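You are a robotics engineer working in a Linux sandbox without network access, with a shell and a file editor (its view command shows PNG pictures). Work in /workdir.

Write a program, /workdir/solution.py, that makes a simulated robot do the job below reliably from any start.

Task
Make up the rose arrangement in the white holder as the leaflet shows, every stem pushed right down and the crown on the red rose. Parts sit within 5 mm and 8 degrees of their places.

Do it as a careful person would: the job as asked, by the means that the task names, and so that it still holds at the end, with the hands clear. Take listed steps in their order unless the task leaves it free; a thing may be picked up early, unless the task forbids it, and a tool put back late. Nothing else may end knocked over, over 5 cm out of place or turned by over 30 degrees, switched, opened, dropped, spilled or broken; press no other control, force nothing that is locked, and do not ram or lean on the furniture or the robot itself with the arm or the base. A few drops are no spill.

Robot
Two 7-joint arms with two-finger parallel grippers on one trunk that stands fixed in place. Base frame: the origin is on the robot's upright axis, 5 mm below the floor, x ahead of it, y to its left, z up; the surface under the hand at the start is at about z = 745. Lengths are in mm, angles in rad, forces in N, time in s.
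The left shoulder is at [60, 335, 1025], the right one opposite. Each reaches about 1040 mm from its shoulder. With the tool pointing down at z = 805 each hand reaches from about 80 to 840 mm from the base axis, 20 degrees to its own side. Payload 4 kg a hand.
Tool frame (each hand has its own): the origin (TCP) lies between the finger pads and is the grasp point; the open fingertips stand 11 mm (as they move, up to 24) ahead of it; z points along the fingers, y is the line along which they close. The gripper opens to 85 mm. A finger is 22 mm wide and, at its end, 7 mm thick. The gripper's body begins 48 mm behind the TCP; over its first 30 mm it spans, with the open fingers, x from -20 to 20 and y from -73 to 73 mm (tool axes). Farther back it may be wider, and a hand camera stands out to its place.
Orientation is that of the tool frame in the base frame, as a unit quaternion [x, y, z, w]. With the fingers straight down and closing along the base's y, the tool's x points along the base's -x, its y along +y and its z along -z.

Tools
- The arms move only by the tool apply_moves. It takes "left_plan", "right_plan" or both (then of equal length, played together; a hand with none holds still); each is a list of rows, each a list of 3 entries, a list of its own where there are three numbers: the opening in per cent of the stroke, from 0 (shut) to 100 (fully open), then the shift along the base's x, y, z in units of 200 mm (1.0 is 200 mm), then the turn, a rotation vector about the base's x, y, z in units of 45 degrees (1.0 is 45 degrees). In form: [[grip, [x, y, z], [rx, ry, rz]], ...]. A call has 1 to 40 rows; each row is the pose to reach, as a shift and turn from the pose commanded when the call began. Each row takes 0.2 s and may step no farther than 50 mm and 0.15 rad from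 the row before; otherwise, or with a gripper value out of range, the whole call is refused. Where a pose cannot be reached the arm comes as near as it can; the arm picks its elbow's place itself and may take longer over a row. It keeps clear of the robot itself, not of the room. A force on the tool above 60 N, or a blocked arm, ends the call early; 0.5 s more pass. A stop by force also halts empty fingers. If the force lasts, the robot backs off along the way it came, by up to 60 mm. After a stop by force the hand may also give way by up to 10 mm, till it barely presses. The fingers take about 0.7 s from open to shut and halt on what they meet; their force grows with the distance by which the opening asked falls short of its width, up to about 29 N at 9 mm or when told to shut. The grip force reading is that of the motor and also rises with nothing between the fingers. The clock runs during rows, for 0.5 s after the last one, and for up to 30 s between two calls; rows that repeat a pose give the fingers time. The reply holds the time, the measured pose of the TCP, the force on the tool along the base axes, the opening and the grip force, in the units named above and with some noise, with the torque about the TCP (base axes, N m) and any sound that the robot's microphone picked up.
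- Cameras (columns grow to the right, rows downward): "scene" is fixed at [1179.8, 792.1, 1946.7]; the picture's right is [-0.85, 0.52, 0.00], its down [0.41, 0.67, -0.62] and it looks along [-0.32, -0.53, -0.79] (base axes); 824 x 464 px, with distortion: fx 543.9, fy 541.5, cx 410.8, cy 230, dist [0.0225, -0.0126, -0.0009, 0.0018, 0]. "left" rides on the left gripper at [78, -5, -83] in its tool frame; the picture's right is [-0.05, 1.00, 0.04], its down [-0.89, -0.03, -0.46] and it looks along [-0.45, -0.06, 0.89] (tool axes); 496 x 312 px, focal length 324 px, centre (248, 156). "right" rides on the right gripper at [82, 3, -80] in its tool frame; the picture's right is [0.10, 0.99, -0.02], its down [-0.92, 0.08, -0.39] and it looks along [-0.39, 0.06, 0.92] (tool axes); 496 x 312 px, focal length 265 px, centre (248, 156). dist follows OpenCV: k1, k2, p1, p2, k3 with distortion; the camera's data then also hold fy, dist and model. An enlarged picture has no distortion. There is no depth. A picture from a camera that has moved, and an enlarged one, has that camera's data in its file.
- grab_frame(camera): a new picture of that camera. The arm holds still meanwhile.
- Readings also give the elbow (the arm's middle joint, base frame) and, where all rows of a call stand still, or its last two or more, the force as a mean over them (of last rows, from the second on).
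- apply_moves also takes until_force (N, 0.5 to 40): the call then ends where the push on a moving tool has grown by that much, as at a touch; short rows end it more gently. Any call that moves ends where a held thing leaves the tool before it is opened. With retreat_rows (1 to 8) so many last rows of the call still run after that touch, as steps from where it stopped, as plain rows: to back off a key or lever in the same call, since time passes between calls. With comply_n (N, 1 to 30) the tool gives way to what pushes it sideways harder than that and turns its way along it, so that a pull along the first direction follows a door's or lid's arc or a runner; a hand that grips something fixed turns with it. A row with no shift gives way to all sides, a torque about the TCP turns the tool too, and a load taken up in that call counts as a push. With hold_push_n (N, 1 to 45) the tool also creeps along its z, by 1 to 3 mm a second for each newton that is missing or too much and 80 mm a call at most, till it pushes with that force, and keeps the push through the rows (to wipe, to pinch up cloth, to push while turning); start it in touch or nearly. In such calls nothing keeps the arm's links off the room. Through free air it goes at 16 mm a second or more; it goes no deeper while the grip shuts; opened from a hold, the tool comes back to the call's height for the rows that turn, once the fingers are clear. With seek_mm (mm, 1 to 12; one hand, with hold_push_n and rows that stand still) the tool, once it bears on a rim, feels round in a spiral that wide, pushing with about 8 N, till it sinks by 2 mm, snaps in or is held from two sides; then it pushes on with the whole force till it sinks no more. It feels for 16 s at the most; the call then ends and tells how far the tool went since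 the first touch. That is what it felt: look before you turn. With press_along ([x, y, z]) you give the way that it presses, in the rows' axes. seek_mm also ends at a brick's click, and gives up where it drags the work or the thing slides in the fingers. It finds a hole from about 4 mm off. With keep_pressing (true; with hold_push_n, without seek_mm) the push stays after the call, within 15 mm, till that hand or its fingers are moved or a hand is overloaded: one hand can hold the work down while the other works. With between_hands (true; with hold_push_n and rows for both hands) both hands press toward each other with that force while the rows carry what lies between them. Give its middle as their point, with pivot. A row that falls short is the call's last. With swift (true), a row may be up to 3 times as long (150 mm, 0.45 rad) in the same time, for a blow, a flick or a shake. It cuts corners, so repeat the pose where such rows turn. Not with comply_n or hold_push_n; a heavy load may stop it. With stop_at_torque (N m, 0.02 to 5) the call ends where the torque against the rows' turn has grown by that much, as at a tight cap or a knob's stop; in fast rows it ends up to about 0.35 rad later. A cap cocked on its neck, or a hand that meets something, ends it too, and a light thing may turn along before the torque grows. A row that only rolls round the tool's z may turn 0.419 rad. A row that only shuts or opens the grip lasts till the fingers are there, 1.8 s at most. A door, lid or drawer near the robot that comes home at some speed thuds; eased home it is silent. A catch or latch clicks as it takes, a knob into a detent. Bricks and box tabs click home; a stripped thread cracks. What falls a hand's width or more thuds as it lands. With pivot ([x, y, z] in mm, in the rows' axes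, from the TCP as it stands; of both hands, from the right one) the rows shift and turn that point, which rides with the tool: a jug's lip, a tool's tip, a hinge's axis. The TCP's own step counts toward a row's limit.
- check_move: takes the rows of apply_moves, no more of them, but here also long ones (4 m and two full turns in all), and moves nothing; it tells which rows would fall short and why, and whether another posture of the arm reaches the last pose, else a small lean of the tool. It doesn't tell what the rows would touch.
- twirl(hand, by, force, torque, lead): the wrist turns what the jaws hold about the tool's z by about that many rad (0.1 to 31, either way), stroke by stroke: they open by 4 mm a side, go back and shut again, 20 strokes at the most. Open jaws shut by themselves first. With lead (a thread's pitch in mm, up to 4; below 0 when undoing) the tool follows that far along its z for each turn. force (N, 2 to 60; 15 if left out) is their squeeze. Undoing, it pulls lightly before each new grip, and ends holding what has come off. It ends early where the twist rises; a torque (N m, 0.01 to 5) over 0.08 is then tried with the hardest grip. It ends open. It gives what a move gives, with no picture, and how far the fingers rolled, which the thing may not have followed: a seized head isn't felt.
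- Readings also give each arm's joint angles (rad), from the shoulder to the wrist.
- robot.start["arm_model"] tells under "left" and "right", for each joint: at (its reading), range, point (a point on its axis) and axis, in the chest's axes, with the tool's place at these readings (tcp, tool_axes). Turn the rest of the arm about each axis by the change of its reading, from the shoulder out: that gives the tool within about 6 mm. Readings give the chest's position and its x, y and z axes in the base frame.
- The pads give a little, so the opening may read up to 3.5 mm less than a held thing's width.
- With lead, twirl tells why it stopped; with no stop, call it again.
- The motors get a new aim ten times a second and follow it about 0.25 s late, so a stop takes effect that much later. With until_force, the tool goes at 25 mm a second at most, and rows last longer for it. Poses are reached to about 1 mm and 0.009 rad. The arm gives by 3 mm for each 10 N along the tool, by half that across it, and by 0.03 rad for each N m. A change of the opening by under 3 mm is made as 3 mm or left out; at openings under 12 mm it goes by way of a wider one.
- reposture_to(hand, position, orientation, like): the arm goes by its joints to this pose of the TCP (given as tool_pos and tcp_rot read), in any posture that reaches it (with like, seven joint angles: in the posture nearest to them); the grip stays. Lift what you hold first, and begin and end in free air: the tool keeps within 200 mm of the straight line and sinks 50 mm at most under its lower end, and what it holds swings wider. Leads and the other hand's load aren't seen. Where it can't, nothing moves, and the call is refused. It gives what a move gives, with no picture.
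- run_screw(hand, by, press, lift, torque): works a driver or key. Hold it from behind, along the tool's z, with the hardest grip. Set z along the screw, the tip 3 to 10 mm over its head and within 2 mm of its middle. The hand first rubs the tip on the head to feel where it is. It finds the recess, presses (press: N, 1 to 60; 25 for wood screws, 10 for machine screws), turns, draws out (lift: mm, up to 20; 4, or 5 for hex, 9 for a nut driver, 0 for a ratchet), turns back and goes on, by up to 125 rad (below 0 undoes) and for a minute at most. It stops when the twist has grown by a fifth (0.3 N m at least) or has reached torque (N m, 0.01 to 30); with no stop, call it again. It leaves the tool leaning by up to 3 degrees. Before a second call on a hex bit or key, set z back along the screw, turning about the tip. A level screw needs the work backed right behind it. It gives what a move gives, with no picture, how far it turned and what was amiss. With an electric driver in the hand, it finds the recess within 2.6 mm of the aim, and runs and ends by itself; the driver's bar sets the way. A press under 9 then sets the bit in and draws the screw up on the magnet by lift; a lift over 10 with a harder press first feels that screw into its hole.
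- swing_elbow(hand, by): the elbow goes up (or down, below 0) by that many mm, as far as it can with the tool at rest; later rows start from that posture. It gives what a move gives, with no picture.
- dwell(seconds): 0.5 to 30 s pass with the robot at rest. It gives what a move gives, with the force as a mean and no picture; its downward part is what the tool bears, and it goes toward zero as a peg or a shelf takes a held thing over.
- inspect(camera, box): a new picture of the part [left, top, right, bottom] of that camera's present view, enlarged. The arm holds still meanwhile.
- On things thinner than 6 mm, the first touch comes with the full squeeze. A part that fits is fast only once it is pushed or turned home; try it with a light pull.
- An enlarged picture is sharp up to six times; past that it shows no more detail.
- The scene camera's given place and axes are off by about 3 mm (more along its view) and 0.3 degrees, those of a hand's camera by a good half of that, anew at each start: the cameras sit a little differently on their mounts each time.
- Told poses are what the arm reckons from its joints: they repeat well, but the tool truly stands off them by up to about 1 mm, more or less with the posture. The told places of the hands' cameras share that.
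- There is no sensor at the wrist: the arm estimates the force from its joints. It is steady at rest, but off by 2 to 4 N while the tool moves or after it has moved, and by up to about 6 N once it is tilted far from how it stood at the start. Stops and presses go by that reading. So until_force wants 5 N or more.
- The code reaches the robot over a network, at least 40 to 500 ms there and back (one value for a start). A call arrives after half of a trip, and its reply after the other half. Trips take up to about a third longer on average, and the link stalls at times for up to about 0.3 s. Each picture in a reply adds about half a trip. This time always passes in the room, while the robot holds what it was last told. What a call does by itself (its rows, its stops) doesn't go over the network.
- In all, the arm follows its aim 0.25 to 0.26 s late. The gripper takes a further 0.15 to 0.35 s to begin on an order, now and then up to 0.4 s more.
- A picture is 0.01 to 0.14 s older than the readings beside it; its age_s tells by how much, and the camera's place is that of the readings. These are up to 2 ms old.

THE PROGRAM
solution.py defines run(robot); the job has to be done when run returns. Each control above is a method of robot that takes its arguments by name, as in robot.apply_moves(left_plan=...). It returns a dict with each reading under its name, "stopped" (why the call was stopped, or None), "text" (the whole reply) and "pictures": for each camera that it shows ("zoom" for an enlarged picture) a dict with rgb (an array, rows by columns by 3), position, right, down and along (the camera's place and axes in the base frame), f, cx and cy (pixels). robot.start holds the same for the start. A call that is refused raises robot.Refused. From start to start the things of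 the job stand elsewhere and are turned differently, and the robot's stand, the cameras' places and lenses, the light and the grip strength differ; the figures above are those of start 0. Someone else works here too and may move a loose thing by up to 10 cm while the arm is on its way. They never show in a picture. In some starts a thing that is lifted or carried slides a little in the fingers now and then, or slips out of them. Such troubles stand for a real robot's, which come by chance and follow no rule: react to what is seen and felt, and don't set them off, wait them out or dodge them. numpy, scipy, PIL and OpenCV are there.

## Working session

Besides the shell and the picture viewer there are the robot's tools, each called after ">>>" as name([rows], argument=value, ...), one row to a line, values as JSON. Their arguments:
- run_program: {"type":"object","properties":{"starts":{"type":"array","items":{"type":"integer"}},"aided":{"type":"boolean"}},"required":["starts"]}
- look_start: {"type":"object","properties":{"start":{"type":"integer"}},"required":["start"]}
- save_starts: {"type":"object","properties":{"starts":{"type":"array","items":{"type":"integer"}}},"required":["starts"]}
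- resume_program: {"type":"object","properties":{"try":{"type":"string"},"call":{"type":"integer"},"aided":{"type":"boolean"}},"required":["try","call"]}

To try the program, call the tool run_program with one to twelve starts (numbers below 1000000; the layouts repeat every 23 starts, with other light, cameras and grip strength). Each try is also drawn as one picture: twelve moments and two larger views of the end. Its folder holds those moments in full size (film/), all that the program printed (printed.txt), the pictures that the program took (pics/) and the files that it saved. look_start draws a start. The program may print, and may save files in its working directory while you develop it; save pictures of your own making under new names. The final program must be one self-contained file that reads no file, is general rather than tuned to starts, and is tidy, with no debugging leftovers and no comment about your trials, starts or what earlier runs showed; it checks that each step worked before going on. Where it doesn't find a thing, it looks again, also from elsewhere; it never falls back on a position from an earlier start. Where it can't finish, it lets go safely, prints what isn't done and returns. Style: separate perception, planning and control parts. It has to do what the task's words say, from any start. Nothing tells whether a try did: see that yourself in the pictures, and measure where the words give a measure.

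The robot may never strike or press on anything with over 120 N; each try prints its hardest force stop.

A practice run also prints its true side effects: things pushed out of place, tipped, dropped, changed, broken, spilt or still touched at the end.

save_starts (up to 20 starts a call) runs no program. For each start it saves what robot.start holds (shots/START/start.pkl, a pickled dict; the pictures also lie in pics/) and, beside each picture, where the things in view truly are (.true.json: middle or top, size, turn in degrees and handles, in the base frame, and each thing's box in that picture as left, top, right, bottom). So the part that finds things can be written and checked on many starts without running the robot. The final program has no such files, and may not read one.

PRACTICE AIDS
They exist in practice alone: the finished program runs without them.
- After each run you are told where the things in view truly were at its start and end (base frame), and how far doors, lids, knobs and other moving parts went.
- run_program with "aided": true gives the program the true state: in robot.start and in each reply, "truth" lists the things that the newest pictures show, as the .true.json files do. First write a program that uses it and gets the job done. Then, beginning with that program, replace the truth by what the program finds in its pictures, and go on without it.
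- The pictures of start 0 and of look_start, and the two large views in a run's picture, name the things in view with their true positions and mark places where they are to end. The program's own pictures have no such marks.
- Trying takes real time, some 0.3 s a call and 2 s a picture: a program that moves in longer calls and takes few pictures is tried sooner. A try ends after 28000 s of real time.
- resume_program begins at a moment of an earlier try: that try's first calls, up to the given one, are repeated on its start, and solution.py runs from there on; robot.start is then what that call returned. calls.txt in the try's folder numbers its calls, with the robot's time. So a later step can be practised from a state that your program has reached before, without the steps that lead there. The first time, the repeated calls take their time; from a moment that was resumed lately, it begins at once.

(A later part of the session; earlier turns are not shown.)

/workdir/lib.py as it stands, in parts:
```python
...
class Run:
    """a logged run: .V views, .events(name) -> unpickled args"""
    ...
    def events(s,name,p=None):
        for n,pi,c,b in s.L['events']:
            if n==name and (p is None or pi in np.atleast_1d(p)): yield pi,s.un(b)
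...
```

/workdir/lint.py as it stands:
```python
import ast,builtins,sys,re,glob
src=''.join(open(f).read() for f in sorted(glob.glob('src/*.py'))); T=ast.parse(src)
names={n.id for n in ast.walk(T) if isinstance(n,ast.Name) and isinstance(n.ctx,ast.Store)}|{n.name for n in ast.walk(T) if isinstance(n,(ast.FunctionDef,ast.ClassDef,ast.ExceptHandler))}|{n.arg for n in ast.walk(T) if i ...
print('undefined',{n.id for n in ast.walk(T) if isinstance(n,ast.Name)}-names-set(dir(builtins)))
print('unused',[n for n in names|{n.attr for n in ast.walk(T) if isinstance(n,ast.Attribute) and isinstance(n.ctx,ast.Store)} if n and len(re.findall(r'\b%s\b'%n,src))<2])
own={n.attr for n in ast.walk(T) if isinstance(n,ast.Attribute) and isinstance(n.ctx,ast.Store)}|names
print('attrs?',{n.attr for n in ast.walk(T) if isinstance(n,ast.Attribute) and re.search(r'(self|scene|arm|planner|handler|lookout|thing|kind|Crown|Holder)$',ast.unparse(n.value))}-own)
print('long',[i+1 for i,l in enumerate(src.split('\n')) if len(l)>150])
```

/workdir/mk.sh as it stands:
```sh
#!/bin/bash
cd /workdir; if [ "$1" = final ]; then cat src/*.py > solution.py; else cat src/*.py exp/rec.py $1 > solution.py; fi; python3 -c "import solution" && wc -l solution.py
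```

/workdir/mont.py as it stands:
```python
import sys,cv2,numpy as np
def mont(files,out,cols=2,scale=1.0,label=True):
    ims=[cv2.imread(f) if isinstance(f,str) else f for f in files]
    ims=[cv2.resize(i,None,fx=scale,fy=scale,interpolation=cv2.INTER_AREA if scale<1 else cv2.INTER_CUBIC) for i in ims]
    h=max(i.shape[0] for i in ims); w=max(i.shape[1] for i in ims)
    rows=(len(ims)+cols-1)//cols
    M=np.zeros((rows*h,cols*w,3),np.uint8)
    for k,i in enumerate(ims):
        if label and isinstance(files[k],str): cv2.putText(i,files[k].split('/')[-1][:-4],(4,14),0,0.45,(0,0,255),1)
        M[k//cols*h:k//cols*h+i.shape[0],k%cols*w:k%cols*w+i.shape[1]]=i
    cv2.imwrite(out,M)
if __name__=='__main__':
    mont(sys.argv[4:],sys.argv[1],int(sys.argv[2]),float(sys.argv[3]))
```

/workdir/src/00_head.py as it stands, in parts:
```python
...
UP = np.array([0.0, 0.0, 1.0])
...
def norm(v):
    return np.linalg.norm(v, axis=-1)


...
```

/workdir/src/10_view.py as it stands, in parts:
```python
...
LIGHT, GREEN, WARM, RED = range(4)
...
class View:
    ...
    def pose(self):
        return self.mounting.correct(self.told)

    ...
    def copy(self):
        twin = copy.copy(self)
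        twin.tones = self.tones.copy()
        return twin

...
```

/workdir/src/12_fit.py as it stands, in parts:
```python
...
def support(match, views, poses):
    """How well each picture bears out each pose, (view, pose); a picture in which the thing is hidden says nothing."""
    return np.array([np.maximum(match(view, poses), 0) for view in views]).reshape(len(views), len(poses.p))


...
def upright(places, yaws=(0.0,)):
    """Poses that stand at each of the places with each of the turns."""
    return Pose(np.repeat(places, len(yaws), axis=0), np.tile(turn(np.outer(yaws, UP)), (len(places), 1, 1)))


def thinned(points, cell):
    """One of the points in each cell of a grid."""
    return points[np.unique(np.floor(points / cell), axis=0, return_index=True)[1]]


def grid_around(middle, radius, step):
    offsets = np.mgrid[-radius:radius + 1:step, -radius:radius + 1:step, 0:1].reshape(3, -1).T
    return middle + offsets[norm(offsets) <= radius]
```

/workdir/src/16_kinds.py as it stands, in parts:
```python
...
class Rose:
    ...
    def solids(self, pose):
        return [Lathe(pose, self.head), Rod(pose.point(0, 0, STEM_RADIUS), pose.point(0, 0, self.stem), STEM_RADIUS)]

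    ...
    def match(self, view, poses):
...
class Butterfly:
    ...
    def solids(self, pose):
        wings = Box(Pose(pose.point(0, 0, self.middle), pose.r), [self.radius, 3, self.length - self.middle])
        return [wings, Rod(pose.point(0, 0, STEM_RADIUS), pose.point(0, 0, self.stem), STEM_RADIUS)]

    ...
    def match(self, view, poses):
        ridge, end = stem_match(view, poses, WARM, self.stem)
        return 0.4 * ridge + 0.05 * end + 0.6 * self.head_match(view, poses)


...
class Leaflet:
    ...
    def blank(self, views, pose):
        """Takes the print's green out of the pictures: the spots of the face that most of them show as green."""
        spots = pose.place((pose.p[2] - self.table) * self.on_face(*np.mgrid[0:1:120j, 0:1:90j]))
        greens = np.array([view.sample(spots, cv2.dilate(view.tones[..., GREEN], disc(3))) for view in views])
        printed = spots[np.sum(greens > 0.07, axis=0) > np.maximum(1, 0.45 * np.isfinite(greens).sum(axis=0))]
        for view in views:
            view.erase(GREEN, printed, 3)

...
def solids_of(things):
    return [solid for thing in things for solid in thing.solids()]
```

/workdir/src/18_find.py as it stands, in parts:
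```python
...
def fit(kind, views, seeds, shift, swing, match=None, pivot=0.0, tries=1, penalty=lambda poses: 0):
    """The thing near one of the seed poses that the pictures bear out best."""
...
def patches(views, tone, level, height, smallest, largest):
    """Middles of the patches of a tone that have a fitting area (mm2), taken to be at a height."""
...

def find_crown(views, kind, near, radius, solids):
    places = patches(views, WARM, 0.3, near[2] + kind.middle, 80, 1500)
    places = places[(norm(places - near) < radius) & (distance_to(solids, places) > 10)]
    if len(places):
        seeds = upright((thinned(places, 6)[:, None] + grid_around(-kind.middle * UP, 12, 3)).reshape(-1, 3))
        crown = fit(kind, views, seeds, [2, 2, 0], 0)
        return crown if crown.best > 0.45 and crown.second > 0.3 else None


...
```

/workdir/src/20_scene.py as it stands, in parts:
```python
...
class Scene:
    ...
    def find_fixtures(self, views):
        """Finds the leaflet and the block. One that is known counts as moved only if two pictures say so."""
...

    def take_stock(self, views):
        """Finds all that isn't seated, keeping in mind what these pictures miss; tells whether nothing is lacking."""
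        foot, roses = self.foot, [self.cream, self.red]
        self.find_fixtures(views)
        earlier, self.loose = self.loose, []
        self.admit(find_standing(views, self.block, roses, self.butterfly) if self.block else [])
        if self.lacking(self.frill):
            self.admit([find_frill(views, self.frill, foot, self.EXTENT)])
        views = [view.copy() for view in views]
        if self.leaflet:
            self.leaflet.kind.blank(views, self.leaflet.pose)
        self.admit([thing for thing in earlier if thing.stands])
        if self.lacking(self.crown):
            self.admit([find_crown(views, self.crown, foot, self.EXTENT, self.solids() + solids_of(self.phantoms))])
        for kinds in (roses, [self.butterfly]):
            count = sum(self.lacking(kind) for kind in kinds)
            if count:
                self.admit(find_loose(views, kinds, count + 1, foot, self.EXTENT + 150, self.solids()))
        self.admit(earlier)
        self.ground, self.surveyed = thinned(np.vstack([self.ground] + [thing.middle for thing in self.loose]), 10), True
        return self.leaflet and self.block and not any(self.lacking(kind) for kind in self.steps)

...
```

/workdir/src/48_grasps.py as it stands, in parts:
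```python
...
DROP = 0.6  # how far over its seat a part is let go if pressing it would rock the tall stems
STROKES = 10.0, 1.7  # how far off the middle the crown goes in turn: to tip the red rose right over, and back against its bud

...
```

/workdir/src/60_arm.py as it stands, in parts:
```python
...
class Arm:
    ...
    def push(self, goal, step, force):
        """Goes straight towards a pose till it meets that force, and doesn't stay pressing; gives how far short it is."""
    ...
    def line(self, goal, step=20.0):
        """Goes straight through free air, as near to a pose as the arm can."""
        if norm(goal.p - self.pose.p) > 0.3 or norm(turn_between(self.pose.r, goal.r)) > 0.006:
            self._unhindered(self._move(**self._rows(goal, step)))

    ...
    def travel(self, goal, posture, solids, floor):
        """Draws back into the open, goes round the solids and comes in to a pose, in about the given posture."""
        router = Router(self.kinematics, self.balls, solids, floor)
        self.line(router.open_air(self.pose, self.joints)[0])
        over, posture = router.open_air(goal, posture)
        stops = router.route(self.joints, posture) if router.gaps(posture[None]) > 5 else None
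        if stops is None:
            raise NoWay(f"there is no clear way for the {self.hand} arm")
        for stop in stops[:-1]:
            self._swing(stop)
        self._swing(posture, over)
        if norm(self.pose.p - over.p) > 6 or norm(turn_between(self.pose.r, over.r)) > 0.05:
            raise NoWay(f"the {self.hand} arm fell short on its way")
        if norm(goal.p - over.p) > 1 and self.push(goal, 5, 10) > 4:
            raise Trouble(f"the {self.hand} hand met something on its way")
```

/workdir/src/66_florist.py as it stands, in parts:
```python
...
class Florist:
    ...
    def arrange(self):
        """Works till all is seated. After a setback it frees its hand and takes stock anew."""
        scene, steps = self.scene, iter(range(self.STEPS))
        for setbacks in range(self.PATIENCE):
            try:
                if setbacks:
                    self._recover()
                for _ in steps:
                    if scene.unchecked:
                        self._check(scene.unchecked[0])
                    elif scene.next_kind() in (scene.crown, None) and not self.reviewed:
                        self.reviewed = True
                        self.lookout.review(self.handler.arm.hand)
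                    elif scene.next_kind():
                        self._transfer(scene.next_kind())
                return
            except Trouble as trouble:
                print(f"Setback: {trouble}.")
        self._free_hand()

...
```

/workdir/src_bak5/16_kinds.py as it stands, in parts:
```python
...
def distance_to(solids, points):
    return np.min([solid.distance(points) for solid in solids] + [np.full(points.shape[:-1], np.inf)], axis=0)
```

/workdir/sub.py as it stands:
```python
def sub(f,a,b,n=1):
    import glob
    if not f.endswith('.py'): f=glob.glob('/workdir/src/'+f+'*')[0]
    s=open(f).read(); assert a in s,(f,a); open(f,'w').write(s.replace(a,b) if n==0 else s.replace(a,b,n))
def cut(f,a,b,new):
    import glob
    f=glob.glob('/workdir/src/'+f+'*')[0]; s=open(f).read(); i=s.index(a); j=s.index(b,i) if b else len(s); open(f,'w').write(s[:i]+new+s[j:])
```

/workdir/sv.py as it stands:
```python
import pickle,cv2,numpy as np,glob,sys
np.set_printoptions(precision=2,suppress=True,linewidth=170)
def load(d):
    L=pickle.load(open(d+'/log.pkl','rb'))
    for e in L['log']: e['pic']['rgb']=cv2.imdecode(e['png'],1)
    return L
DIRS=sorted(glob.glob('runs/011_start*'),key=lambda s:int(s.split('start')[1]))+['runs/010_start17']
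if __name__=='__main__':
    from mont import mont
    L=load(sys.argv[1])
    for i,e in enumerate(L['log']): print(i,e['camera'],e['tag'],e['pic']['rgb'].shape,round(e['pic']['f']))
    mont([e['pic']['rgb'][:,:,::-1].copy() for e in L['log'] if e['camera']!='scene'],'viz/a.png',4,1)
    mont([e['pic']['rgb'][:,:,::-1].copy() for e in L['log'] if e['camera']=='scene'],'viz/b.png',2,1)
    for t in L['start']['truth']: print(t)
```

View /workdir/viz/a.png

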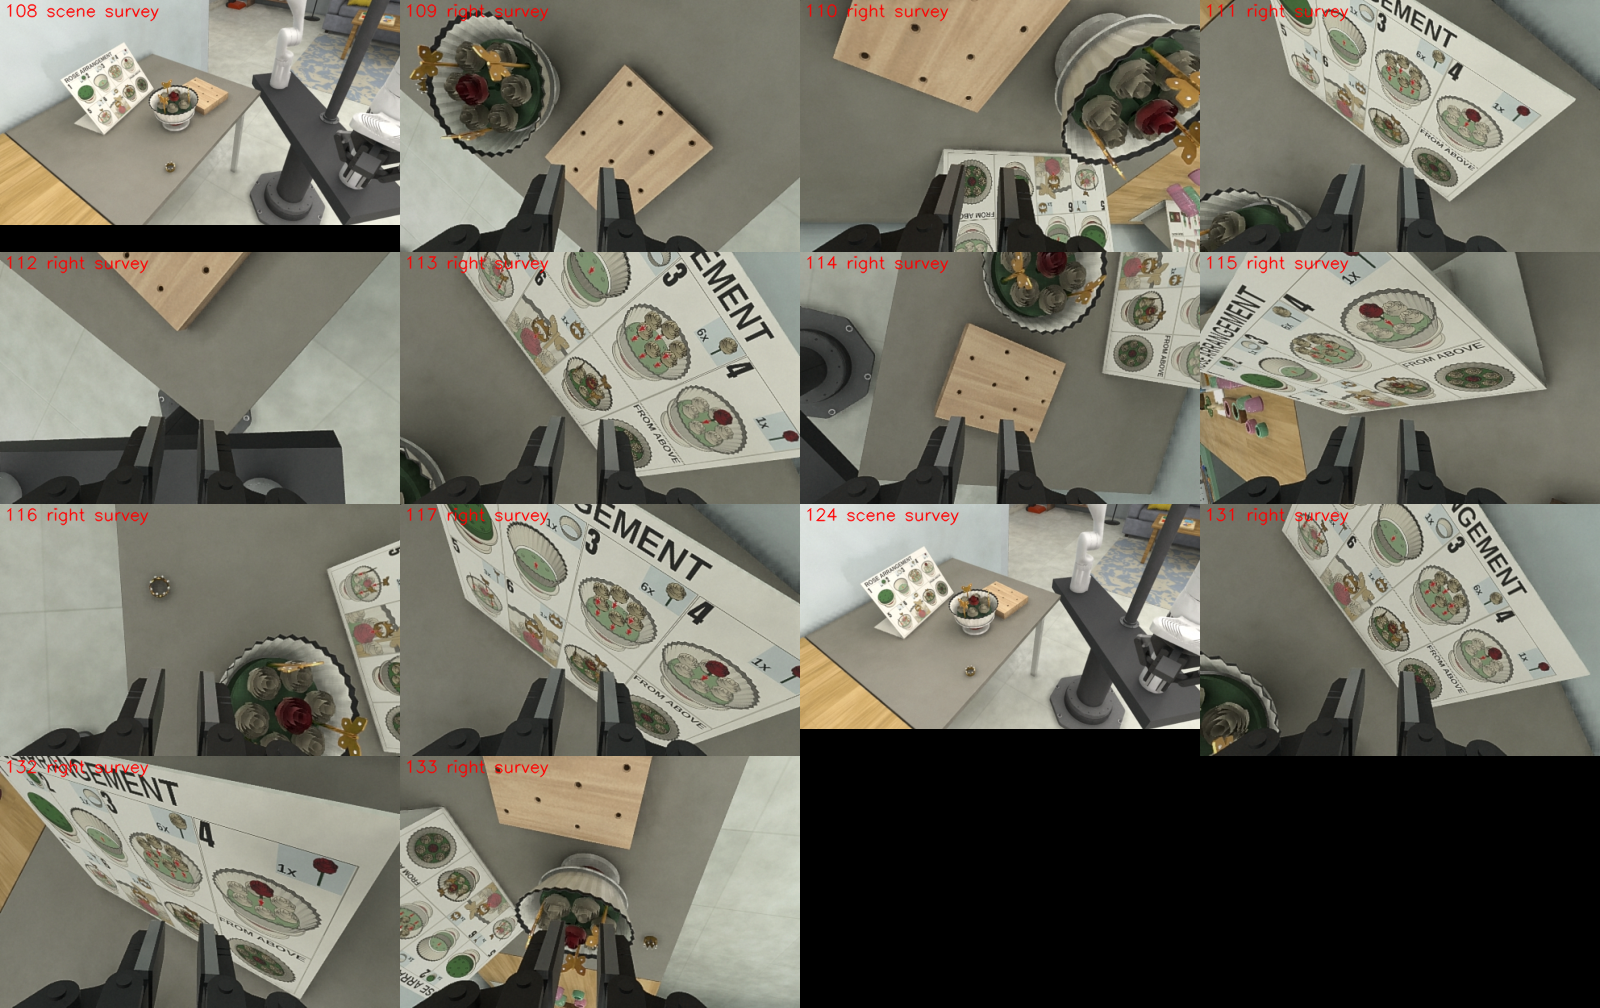

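```bash
cd /workdir && python3 - <<'E' 2>&1 | head -50
from lib import *
R=Run('035_149')
for p,(s,V) in R.events('take_stock'):
    k=s.crown; true=upright(np.array([[726,159,s.table]]))
    V=[v.copy() for v in V]
    if s.leaflet: s.leaflet.kind.blank(V,s.leaflet.pose)
    f=fit(k,V,true,[2,2,0],0)
    print(p,[v.index for v in V],f.pose.p.round(),support(k.match,V,f.pose[None])[:,0].round(2))
    pl=patches(V,WARM,0.3,s.table+k.middle,80,1500); print('  patches near',pl[norm(pl-true.p)<40].round())
    c=find_crown(V,k,s.foot,s.EXTENT,s.holder.solids()+solids_of(s.fixtures))
    pl=pl[(norm(pl-s.foot)<520)&(distance_to(s.holder.solids()+solids_of(s.fixtures),pl)>10)]
    seeds = upright((thinned(pl, 6)[:, None] + grid_around(-k.middle * UP, 12, 3)).reshape(-1, 3))
    c=fit(k,V,seeds,[2,2,0],0); print('  found',c.pose.p.round(),support(k.match,V,c.pose[None])[:,0].round(2))
E
grep -n "class Crown" -A48 src/16_kinds.py; grep -n "class Thing" -A32 src/*.py | cut -d- -f2- | head -50
```

```text
20 [3, 5, 9, 11, 16, 17, 18, 19] [726. 159. 751.] [0.   0.07 0.68 0.   0.6  0.   0.   0.  ]
  patches near [[733. 169. 761.]
 [717. 146. 761.]
 [725. 147. 761.]
 [726. 175. 761.]]
  found [ 979. -234.  751.] [0.28 0.55 0.   0.31 0.05 0.2  0.02 0.  ]
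23 [3, 5, 9, 11, 16, 17, 18, 19, 20, 21, 22] [725. 159. 751.] [0.   0.09 0.66 0.   0.61 0.   0.   0.   0.   0.   0.  ]
  patches near [[733. 169. 761.]
 [717. 146. 761.]
 [725. 147. 761.]
 [726. 175. 761.]]
  found [ 948. -217.  751.] [0.32 0.13 0.   0.22 0.17 0.23 0.17 0.   0.38 0.24 0.09]
115 [108, 109, 110, 111, 112, 113, 114] [726. 159. 751.] [0.6  0.37 0.   0.   0.   0.   0.  ]
  patches near [[725. 148. 761.]
 [726. 174. 761.]
 [730. 168. 761.]]
  found [ 954. -207.  751.] [0.08 0.   0.14 0.31 0.   0.21 0.33]
115 [108, 109, 110, 111, 112, 113, 114] [726. 159. 751.] [0.6  0.37 0.   0.   0.   0.   0.  ]
  patches near [[725. 148. 761.]
 [726. 174. 761.]
 [730. 168. 761.]]
  found [ 954. -207.  751.] [0.08 0.   0.14 0.31 0.   0.21 0.33]
118 [108, 109, 110, 111, 112, 113, 114, 115, 116, 117] [725. 160. 751.] [0.6  0.36 0.   0.   0.   0.   0.   0.   0.58 0.  ]
  patches near [[725. 148. 761.]
 [726. 174. 761.]
 [730. 168. 761.]
 [736. 169. 761.]]
  found [ 943. -195.  751.] [0.05 0.   0.08 0.32 0.   0.3  0.34 0.11 0.11 0.31]
131 [124, 125, 126, 127, 128, 129, 130] [726. 159. 751.] [0.6  0.67 0.   0.   0.   0.   0.  ]
  patches near [[726. 148. 761.]
 [726. 175. 761.]
 [731. 169. 761.]
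 [721. 144. 761.]]
  found [726. 159. 751.] [0.6  0.67 0.   0.   0.   0.   0.  ]
131 [124, 125, 126, 127, 128, 129, 130] [726. 159. 751.] [0.6  0.67 0.   0.   0.   0.   0.  ]
  patches near [[726. 148. 761.]
 [726. 175. 761.]
 [731. 169. 761.]
 [721. 144. 761.]]
  found [726. 159. 751.] [0.6  0.67 0.   0.   0.   0.   0.  ]
134 [124, 125, 126, 127, 128, 129, 130, 131, 132, 133] [726. 159. 751.] [0.61 0.66 0.   0.   0.   0.   0.   0.   0.   0.61]
  patches near [[726. 148. 761.]
 [726. 175. 761.]
 [731. 169. 761.]
 [721. 144. 761.]
 [719. 150. 761.]]
  found [726. 159. 751.] [0.61 0.66 0.   0.   0.   0.   0.   0.   0.   0.61]
104:class Crown:
105-    name, tone, stem = "crown", WARM, 0
106-
107-    def __init__(self, scale):
108-        self.length, self.middle, self.radius = scale * np.array([20.9, 10, 18.2])
109-        self.section = scale * np.array([(0, 0), (15.6, 0), (18.2, 20.9), (0, 20.9)])
110-        self.band = scale * np.array([(0, 0), (15.6, 0), (16.5, 12), (0, 12)])
111-        self.pearl_ring, self.pearl = scale * (16.4 * heading(circle(48)) + 20.4 * UP), scale * 1.82
112-
113-    def solids(self, pose):
114-        return [Lathe(pose, self.section)]
115-
116-    def match(self, view, poses):
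117-        edge, normals = outline(view, poses, self.band, 20)
118-        inside, outside = (view.sample(edge + side * normals)[..., WARM] for side in (-1.2, 2.5))
119-        turned = facing(view, poses, self.middle)[0]
120-        wall = view.sample(turned.place(self.band[1, 0] * heading(circle(16)) + 5 * UP))[..., WARM]
121-        light = view.sample(turned.place(self.pearl_ring))
122-        light = np.nan_to_num(light[..., LIGHT] - light[..., WARM])
123-        beaded = np.abs(light @ np.exp(8j * circle(48))) / 48
124-        return 0.45 * soft(inside - outside, 0.2).mean(axis=1) + 0.3 * soft(wall, 0.3).mean(axis=1) + 0.4 * soft(beaded, 0.1)
125-
126-    def pearliness(self, view, near):
127-        """How much each pixel looks like the middle of a pearl: pale, with an edge all round."""
128-        size = self.pearl * view.project(near)[1]
129-
130-        def moved(by):
131-            return cv2.warpAffine(view.tones, np.c_[np.eye(2), size * by[:2]], view.tones.shape[1::-1], borderMode=cv2.BORDER_REPLICATE)
132-
133-        edges = [soft(np.abs(moved((1 - width) * way) - moved((1 + width) * way)).sum(axis=-1), 0.2)
134-                 for way in heading(circle(10)) for width in (0.2, 0.45)]
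135-        return 2 * np.mean(edges, axis=0) ** 3 * ramp(cv2.GaussianBlur(view.tones[..., WARM], (0, 0), size / 2.5), 0.35, 0.15)
136-
137-
138-class Frill:
139-    name, tone, stem = "frill", LIGHT, 0
140-
141-    def __init__(self, scale):
142-        self.length, self.middle, self.radius = scale * np.array([66.4, 63, 106])
143-        self.foot, self.slope = 81 * scale, np.radians(21)
144-        self.section = np.array([(0, 0), (self.foot + 3, 0), (self.radius + 3, self.length), (0, self.length)])
145-
146-    def solids(self, pose):
147-        return [Lathe(pose, [*self.section[1:3], *(self.section[2:0:-1] - [6, 0])])]
148-
149-    def match(self, view, poses, width=6.0):
150-        """Its rim is a black zigzag, between white pleats and whatever lies beyond."""
151-        ways = heading(circle(91))
152-        rim = poses.place(self.radius * ways + self.middle * UP)
src/16_kinds.py:227:class Thing:
228-    """Something that was found: its kind and pose, the pictures that show it, and how clearly the two best do."""
229-
230-    def __init__(self, kind, pose, views=(), seen=(0.0,)):
231-        self.kind, self.pose = kind, pose
232-        self.views = [view for view, merit in zip(views, seen) if merit > 0.3]
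233-        self.best, self.second = np.sort(np.r_[0, 0, seen])[:-3:-1]
234-        self.clarity, self.stands = self.best + self.second, False
235-
236-    middle = property(lambda self: self.pose.point(0, 0, self.kind.middle))
237-
238-    def solids(self):
239-        return self.kind.solids(self.pose)
240-
241-    def is_like(self, rival):
242-        return self.kind is rival.kind and norm(self.middle - rival.middle) < self.kind.radius
243-
244-
245-def solids_of(things):
246-    return [solid for thing in things for solid in thing.solids()]
```

```bash
cd /workdir && grep -n "def blank" -A10 src/16_kinds.py; cat src/12_fit.py | sed -n 1,63p; ls runs | cut -d_ -f1 | sort | uniq -c | tr '\n' ' '; cat t_crown.py | head -30
```

```text
205:    def blank(self, views, pose):
206-        """Takes the print's green out of the pictures: the spots of the face that most of them show as green."""
207-        spots = pose.place((pose.p[2] - self.table) * self.on_face(*np.mgrid[0:1:120j, 0:1:90j]))
208-        greens = np.array([view.sample(spots, cv2.dilate(view.tones[..., GREEN], disc(3))) for view in views])
209-        printed = spots[np.sum(greens > 0.07, axis=0) > np.maximum(1, 0.45 * np.isfinite(greens).sum(axis=0))]
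210-        for view in views:
211-            view.erase(GREEN, printed, 3)
212-
213-    def match(self, view, poses):
214-        def tones(right, up):
215-            return view.sample(Pose(poses.p, (poses.p[:, 2, None, None] - self.table) * poses.r).place(self.on_face(right, up)))


# ---------------------------------------------------------------- Perception: fitting shapes to pictures

def soft(contrast, half):
    """A contrast squeezed to between -1 and 1; what lies outside the picture counts for nothing."""
    return np.nan_to_num(contrast / (np.abs(contrast) + half))


def climb(score, pose, shift, swing, pivot=0.0, rounds=14):
    """The pose of highest score near a given one. Shift and swing spread the search along and about the base axes."""
    random = np.random.default_rng(0)
    spread = np.diag(np.r_[np.broadcast_to(shift, 3), np.broadcast_to(swing, 3)] ** 2.0)
    mean, anchor = np.zeros(6), pose.point(0, 0, pivot)

    def moved(steps):
        axes = turn(steps[..., 3:]) @ pose.r
        return Pose(anchor + steps[..., :3] - pivot * axes[..., 2], axes)

    for _ in range(rounds):
        steps = random.multivariate_normal(np.zeros(6), spread, 120, check_valid="ignore")
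        steps[0] = 0
        best = steps[np.argsort(-score(moved(mean + steps)))[:14]]
        weights = np.log(15 / np.arange(1, 15))
        mean = mean + weights @ best / weights.sum()
        spread = 0.25 * spread + 0.6 * (best.T * weights) @ best / weights.sum()
    return moved(mean)


def support(match, views, poses):
    """How well each picture bears out each pose, (view, pose); a picture in which the thing is hidden says nothing."""
    return np.array([np.maximum(match(view, poses), 0) for view in views]).reshape(len(views), len(poses.p))


def facing(view, poses, height):
    """The poses turned about their z till their x points to the camera, and the cosine of z to the line of sight."""
    sight = unit(view.pose.p - poses.point(0, 0, height))
    return Pose(poses.p, axes_from(poses.z, sight + 1e-6)), dot(sight, poses.z)


def outline(view, poses, section, count=16):
    """Points round the outline of a convex solid of revolution as a camera sees it, and their outward normals."""
    poses, cosine = facing(view, poses, section[:, 1].mean())
    sine, angles = np.sqrt(1 - np.minimum(cosine ** 2, 1))[:, None], circle(count) + np.pi / count
    normals = np.stack(np.broadcast_arrays(-cosine[:, None] * np.cos(angles), np.sin(angles), sine * np.cos(angles)), axis=-1)
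    level = normals * [1, 1, 0]
    corner = section[np.argmax(np.stack([norm(level), normals[..., 2]], axis=-1) @ section.T, axis=-1)]
    return poses.place(corner[..., :1] * unit(level) + corner[..., 1:] * UP), normals @ np.swapaxes(poses.r, -1, -2)


def upright(places, yaws=(0.0,)):
    """Poses that stand at each of the places with each of the turns."""
    return Pose(np.repeat(places, len(yaws), axis=0), np.tile(turn(np.outer(yaws, UP)), (len(places), 1, 1)))


def thinned(points, cell):
    """One of the points in each cell of a grid."""
    return points[np.unique(np.floor(points / cell), axis=0, return_index=True)[1]]


def grid_around(middle, radius, step):
    offsets = np.mgrid[-radius:radius + 1:step, -radius:radius + 1:step, 0:1].reshape(3, -1).T
    return middle + offsets[norm(offsets) <= radius]
      1 003       1 004       1 005       1 006       1 007       1 008       1 009       1 010      12 011       4 012      12 013      12 014       2 015      12 016       2 017       2 018       2 019       4 020      10 021       4 022      10 023      10 024      10 025       4 026      10 027       6 028      12 029       1 030       1 031       1 032       1 033       1 034      12 035 from lib import *
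import glob
np.set_printoptions(precision=1,suppress=True,linewidth=200)
for d in sorted(glob.glob('runs/%s_*'%sys.argv[1])):
    R=Run(d); o=[]; t0=time.time()
    for p,(th,V) in R.events('find_again'):
        if th.kind.name!='crown' or th.stands or len(o)>2: continue
        k=Crown(th.kind.length/20.9); t=fit_pearls(V,k,th.pose); o.append('A%d %s %.0f m%d'%(p,*true_err(V[0],k,t.pose),100*t.best))
    n=len(o)
    for p,a in R.events('find_held'):
        V,k,pads,e=a[0],*a[-3:]
        if k.name!='crown' or len(o)>n: continue
        k=Crown(k.length/20.9); t=fit_pearls(V,k,e)
        o.append('H%d %s > %s %.0f m%d/%d'%(p,true_err(V[0],k,e)[0],*true_err(V[0],k,t.pose),100*t.best,100*t.second))
    for p,(s,V,k,pl) in R.events('check_place'):
        if k.name!='crown' or len(o)>n+2: continue
        k=Crown(k.length/20.9); q=fit(k, V, upright(grid_around(s.seat(pl).p, 8, 2)), [1.5,1.5,0], 0).pose; t=fit_pearls(V,k,q)
        o.append('C%d %s %.0f m%d/%d'%(p,*true_err(V[0],k,t.pose),100*t.best,100*t.second))
    print(d[-2:],' | '.join(o).replace('  ',' '),'%.0fs'%(time.time()-t0))
```

```bash
cd /workdir && cat > t_fc.py <<'E'
from lib import *
import glob
def new(views, kind, near, radius, solids):
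    places = patches(views, WARM, 0.3, near[2] + kind.middle, 80, 1500)
    places = places[(norm(places - near) < radius) & (distance_to(solids, places) > 10)]
    if len(places):
        seeds = upright((thinned(places, 6)[:, None] + grid_around(-kind.middle * UP, 12, 3)).reshape(-1, 3))
        rough = fit(kind, views, seeds, [2, 2, 0], 0, lambda view, poses: kind.match(view, poses) ** 4, tries=2)
        crown = fit(kind, views, rough.pose, [1, 1, 0], 0)
        return crown
for d in sorted(sum((glob.glob('runs/%s_*'%a) for a in sys.argv[1:]),[])):
    try: R=Run(d)
    except Exception as e: print(d,'skip'); continue
    o=[]; done=set()
    for p,(s,V) in R.events('take_stock'):
        if p in done or 'crown' in s.seated or len(done)>3: continue
        done.add(p); V=[v.copy() for v in V]
        T=[t for t in V[-1].truth or [] if 'crown' in t['name']] or [t for v in V for t in v.truth or [] if 'crown' in t['name']]
        if not T: continue
        if not s.block: s.find_fixtures(V)
        S=s.holder.solids()+solids_of(s.fixtures); k=s.crown
        a,b=find_crown(V,k,s.foot,s.EXTENT,S),new(V,k,s.foot,s.EXTENT,S)
        f=lambda c:'-' if c is None else ('ok' if norm(c.middle-T[0]['centre'])<8 else 'BAD')+'%d/%d'%(100*c.best,100*c.second)
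        o.append('%d %s>%s'%(p,f(a),f(b)))
    print(d[5:8],d[14:],' | '.join(o),flush=True)
E
(timeout 570 python3 t_fc.py 035 028 > /tmp/fc1.txt 2>&1 &  timeout 570 python3 t_fc.py 029 026 025 > /tmp/fc2.txt 2>&1; wait); cat /tmp/fc1.txt /tmp/fc2.txt | cut -c1-150 | head -60
```

```text
028 123 20 ok67/65>ok67/65 | 31 ->ok57/40 | 80 ok69/68>ok69/68 | 95 ok68/67>ok68/67
028 124 20 ok68/63>ok68/63 | 73 ok61/46>ok61/46 | 97 ->ok60/43 | 107 ok61/60>ok61/60
028 125 20 ok71/65>ok71/65 | 23 ok71/65>ok71/65 | 97 ok70/68>ok70/68 | 100 ok70/70>ok70/70
028 126 20 ok70/66>ok70/66 | 23 ok69/66>ok69/66 | 26 ok70/66>ok70/66 | 79 ok70/63>ok70/63
028 127 18 ok69/65>ok69/65 | 21 ok68/65>ok68/65 | 75 ok62/62>ok62/62 | 99 BAD49/30>ok62/13
028 128 20 ok68/68>ok68/68 | 88 ok67/67>ok67/66 | 98 ok68/64>ok68/64 | 120 ok73/68>ok73/68
035 141 20 ok66/62>ok66/62 | 23 ok76/66>ok76/66
035 142 20 ok67/60>ok67/60
035 143 20 ok67/58>ok67/58 | 75 ok73/68>ok73/68
035 144 18 ok65/64>ok65/64 | 21 ok65/64>ok65/64 | 104 ok75/64>ok75/64
035 145 20 ok65/63>ok65/63 | 74 ->ok69/63 | 112 ->ok60/28 | 146 ->ok63/37
035 146 20 ok72/66>ok72/66 | 75 ->ok73/67
035 147 20 ok60/59>ok60/59 | 67 ->ok60/56 | 84 ->BAD50/14 | 124 ->ok53/49
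035 148 20 ok66/66>ok67/66 | 23 ok66/66>ok66/66 | 80 ok72/65>ok72/65 | 88 ok67/64>ok67/65
035 149 20 BAD54/30>ok67/60 | 23 ->ok65/60 | 115 ->ok60/36 | 118 ->ok59/57
035 150 20 ok70/65>ok70/65 | 23 ok70/65>ok70/65 | 26 ok70/65>ok70/65 | 71 ok69/62>ok69/62
035 151 20 ok77/65>ok77/65 | 23 ok77/64>ok77/64
035 152 20 ok62/59>ok62/59 | 37 ok63/56>ok63/56 | 74 ok60/54>ok60/54 | 89 ok73/62>ok73/62
025 101 20 ok65/62>ok65/62 | 66 ok57/39>ok66/42 | 82 ->ok65/51 | 121 ok65/45>ok65/45
025 102 20 ok67/66>ok67/66 | 23 ok67/66>ok67/66 | 49 ok69/64>ok69/64 | 86 ok68/54>ok68/54
025 103 20 ok63/63>ok63/63 | 23 ok63/63>ok63/63 | 26 ok64/62>ok64/62
025 104 20 ok67/60>ok67/60 | 23 ok69/67>ok69/67 | 26 ok69/67>ok69/67 | 37 ok68/39>ok68/39
025 105 20 ok69/68>ok69/68 | 114 ok69/68>ok69/68
025 106 20 ok63/63>ok63/63 | 23 ok63/63>ok63/63 | 26 ok63/63>ok63/63 | 73 ->ok60/28
025 107 20 ok62/62>ok62/62
025 108 20 ok73/68>ok73/68 | 23 ok73/68>ok73/68
025 109 20 ok77/69>ok77/69 | 23 ok77/69>ok77/69 | 26 ok77/69>ok77/69 | 72 ok68/60>ok68/60
025 89 20 ok67/64>ok67/64 | 40 ok71/70>ok71/70 | 90 ->ok70/2 | 129 ok73/72>ok73/72
026 104 20 ok68/61>ok68/61 | 23 ok68/61>ok68/61 | 26 ok70/68>ok70/68 | 37 ok78/68>ok78/68
026 110 20 ok66/56>ok66/56 | 81 ok74/63>ok74/63
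026 111 20 ok68/68>ok68/68 | 39 ok72/71>ok73/71 | 83 ok78/67>ok78/67 | 181 BAD50/40>BAD58/26
026 112 20 ok64/61>ok64/61 | 73 ok74/69>ok74/68 | 111 ok74/65>ok74/65 | 121 ->ok74/20
029 129 20 ok69/58>ok69/58 | 23 ok69/58>ok69/58 | 26 ok69/59>ok69/58 | 66 ->ok59/7
029 130 20 ok68/67>ok68/67 | 79 ->ok67/50 | 96 BAD48/44>ok70/67 | 118 ok66/65>ok66/65
runs/029_start131 skip
029 132 20 ok70/68>ok70/68 | 73 ok71/69>ok71/69 | 114 ok69/63>ok69/63
029 133 20 ok64/60>ok64/60 | 61 ok63/48>ok63/48 | 85 ok69/64>ok69/64 | 128 ok63/59>ok63/59
029 134 20 ok69/68>ok69/68 | 73 ok73/69>ok73/69
029 135 20 ok74/69>ok74/69 | 48 ->ok70/27 | 85 ok70/65>ok70/65 | 123 ok69/68>ok69/68
029 136 20 ok65/64>ok65/64 | 46 ok68/65>ok68/65 | 84 ok72/66>ok72/66 | 92 ok65/61>ok65/61
029 137 20 ok67/63>ok67/63 | 72 ok76/74>ok75/74 | 88 ok63/63>ok63/63 | 143 ok76/71>ok76/71
029 138 20 ok64/63>ok64/63 | 74 ok62/51>ok62/51 | 114 ok62/45>ok62/45
029 139 18 ok57/55>ok57/55 | 21 ok65/57>ok65/57 | 24 ok67/65>ok68/65
029 140 20 ok65/61>ok66/61 | 23 ok65/61>ok66/61 | 26 ->ok66/61 | 142 ok55/55>ok55/54
```

```bash
cd /workdir && python3 - <<'E'
from sub import *
sub('18','''        crown = fit(kind, views, seeds, [2, 2, 0], 0)
        return crown if crown.best > 0.45 and''','''        rough = fit(kind, views, seeds, [2, 2, 0], 0, lambda view, poses: np.maximum(kind.match(view, poses), 0) ** 4, tries=2)
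        crown = fit(kind, views, rough.pose, [1, 1, 0], 0)
        return crown if crown.best > 0.5 and''')
sub('18','''def find_crown(views, kind, near, radius, solids):
''','''def find_crown(views, kind, near, radius, solids):
    """The crown standing on the table. Two clear pictures of it count for more than many vague likenesses."""
''')
E
cat tc.py | head -20; python3 tc.py 035_152 79 86 left cream holder block 2>&1 | cut -c1-330 | head -20; python3 - <<'E'
import pickle,numpy as np
C=pickle.load(open('/workdir/runs/035_start152/log.pkl','rb'))['calls']
for c in C[78:86]:
    r=c['rd']; print(c['c'],c['n'],c['by'][:3],r.get('left_tool_pos'),r.get('left_ft_force'),r.get('left_joint angles'),r.get('left_elbow'))
E
```

```text
"""tc.py RUN c0 c1 hand names..: truth per call"""
from lib import *
R=Run(sys.argv[1]); a,b=int(sys.argv[2]),int(sys.argv[3]); h=sys.argv[4]
for c in R.L['calls']:
    if a<=c['c']<=b and h+'_tool_pos' in c['rd'] and c['n'] in('apply_moves','reposture_to'):
        rd=c['rd']; p=np.array(rd[h+'_tool_pos']); M=Rotation.from_quat(rd[h+'_tcp_rot']).as_matrix(); o=[]
        for n in sys.argv[5:]:
            T=[t for t in c['truth'] or [] if n in t['name']]
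            if T: t=min(T,key=lambda t:norm(t['centre']-p)); o.append('%s%s t%d'%(n[:2],np.array(t['centre']).astype(int),t['tilt']))
        print(c['c'],'/'.join(c['by'][:2]),p,'z',M[:,2].round(2),'x',M[:,0].round(2),'w',rd[h+'_width'],'F',rd[h+'_ft_force'],*o)
80 grip/_reach_for [ 432.   449.2 1035.5] z [ 0.16  0.29 -0.94] x [0.88 0.39 0.27] w 59.2 F [0.5, -1.6, -0.9] cr[406 320 794] t2 ho[455 521 793] t0 bl[478 257 761] t0
81 _swing/travel [ 410.6  227.6 1011.1] z [-0.18  0.22 -0.96] x [0.53 0.84 0.09] w 59.2 F [-0.9, -3.4, -0.6] cr[456 262 794] t2 ho[455 521 793] t0 bl[478 257 761] t0
82 _swing/travel [302.5 131.4 841.4] z [-0.3   0.82 -0.49] x [-0.1   0.48  0.87] w 59.2 F [-0.7, -3.0, 0.6] cr[279 147 764] t90 ho[455 521 793] t0 bl[478 257 761] t0
84 push/travel [302.1 131.5 800.5] z [-0.31  0.82 -0.49] x [-0.1   0.48  0.87] w 59.2 F [1.7, -3.4, 1.7] cr[279 147 764] t90 ho[455 521 793] t0 bl[478 257 761] t0
85 grip/aim [301.8 132.2 804.9] z [-0.3   0.83 -0.48] x [-0.09  0.47  0.88] w 14.5 F [0.5, -0.1, 11.7] cr[290 153 759] t73 ho[455 521 793] t0 bl[478 257 761] t0
86 line/travel [301.8 131.1 836.1] z [-0.29  0.82 -0.49] x [-0.1   0.48  0.87] w 14.5 F [1.3, -2.6, -2.8] cr[290 143 764] t90 ho[455 521 793] t0 bl[478 257 761] t0
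79 inspect ['close_up', '_view_holder', 'track_holder'] None None None None
80 apply_moves ['grip', '_reach_for', '_grasp'] [432.0, 449.2, 1035.5] [0.5, -1.6, -0.9] [-0.023, 0.073, 0.08, 1.878, 0.314, 1.014, -0.48] [90.9, 335.9, 1444.0]
81 reposture_to ['_swing', 'travel', '_travel'] [410.6, 227.6, 1011.1] [-0.9, -3.4, -0.6] [0.485, 0.358, 0.129, 1.576, 0.099, 1.466, -1.407] [193.1, 266.0, 1419.2]
82 reposture_to ['_swing', 'travel', '_travel'] [302.5, 131.4, 841.4] [-0.7, -3.0, 0.6] [1.155, 1.073, 0.415, 1.422, 0.042, 1.684, -2.618] [215.0, -7.0, 1223.0]
83 check_move ['_in_reach', 'push', 'travel'] None None None None
84 apply_moves ['push', 'travel', '_travel'] [302.1, 131.5, 800.5] [1.7, -3.4, 1.7] [1.15, 1.152, 0.407, 1.407, 0.016, 1.627, -2.628] [222.8, -19.0, 1193.9]
85 apply_moves ['grip', 'aim', '_view_holder'] [301.8, 132.2, 804.9] [0.5, -0.1, 11.7] [1.155, 1.152, 0.408, 1.403, 0.024, 1.642, -2.628] [221.1, -20.1, 1193.0]
86 apply_moves ['line', 'travel', '_travel'] [301.8, 131.1, 836.1] [1.3, -2.6, -2.8] [1.166, 1.086, 0.422, 1.424, 0.038, 1.674, -2.616] [212.1, -10.8, 1219.2]
```

```bash
cd /workdir && python3 - <<'E'
from sub import *
sub('48','STROKES = 10.0, 1.7','STROKES = 10.0, 2.4')
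sub('60','''self.push(goal, 5, 10) > 4:
''','''self.push(goal, 5, 10) > 4:
            self.line(over, 5)
''')
sub('66','''            except Trouble as trouble:
                print(f"Setback''','''            except (Trouble, ValueError) as trouble:
                print(f"Setback''')
sub('66','After a setback it frees','After a setback, or a fit that breaks down, it frees')
E
./mk.sh final && python3 lint.py | head; ./mk.sh; df -h /workdir | tail -1
```

```text
2477 solution.py
undefined set()
unused ['__getitem__', '__matmul__']
attrs? set()
long []
2564 solution.py
/dev/vda        252G   15G   67G  19% /
```

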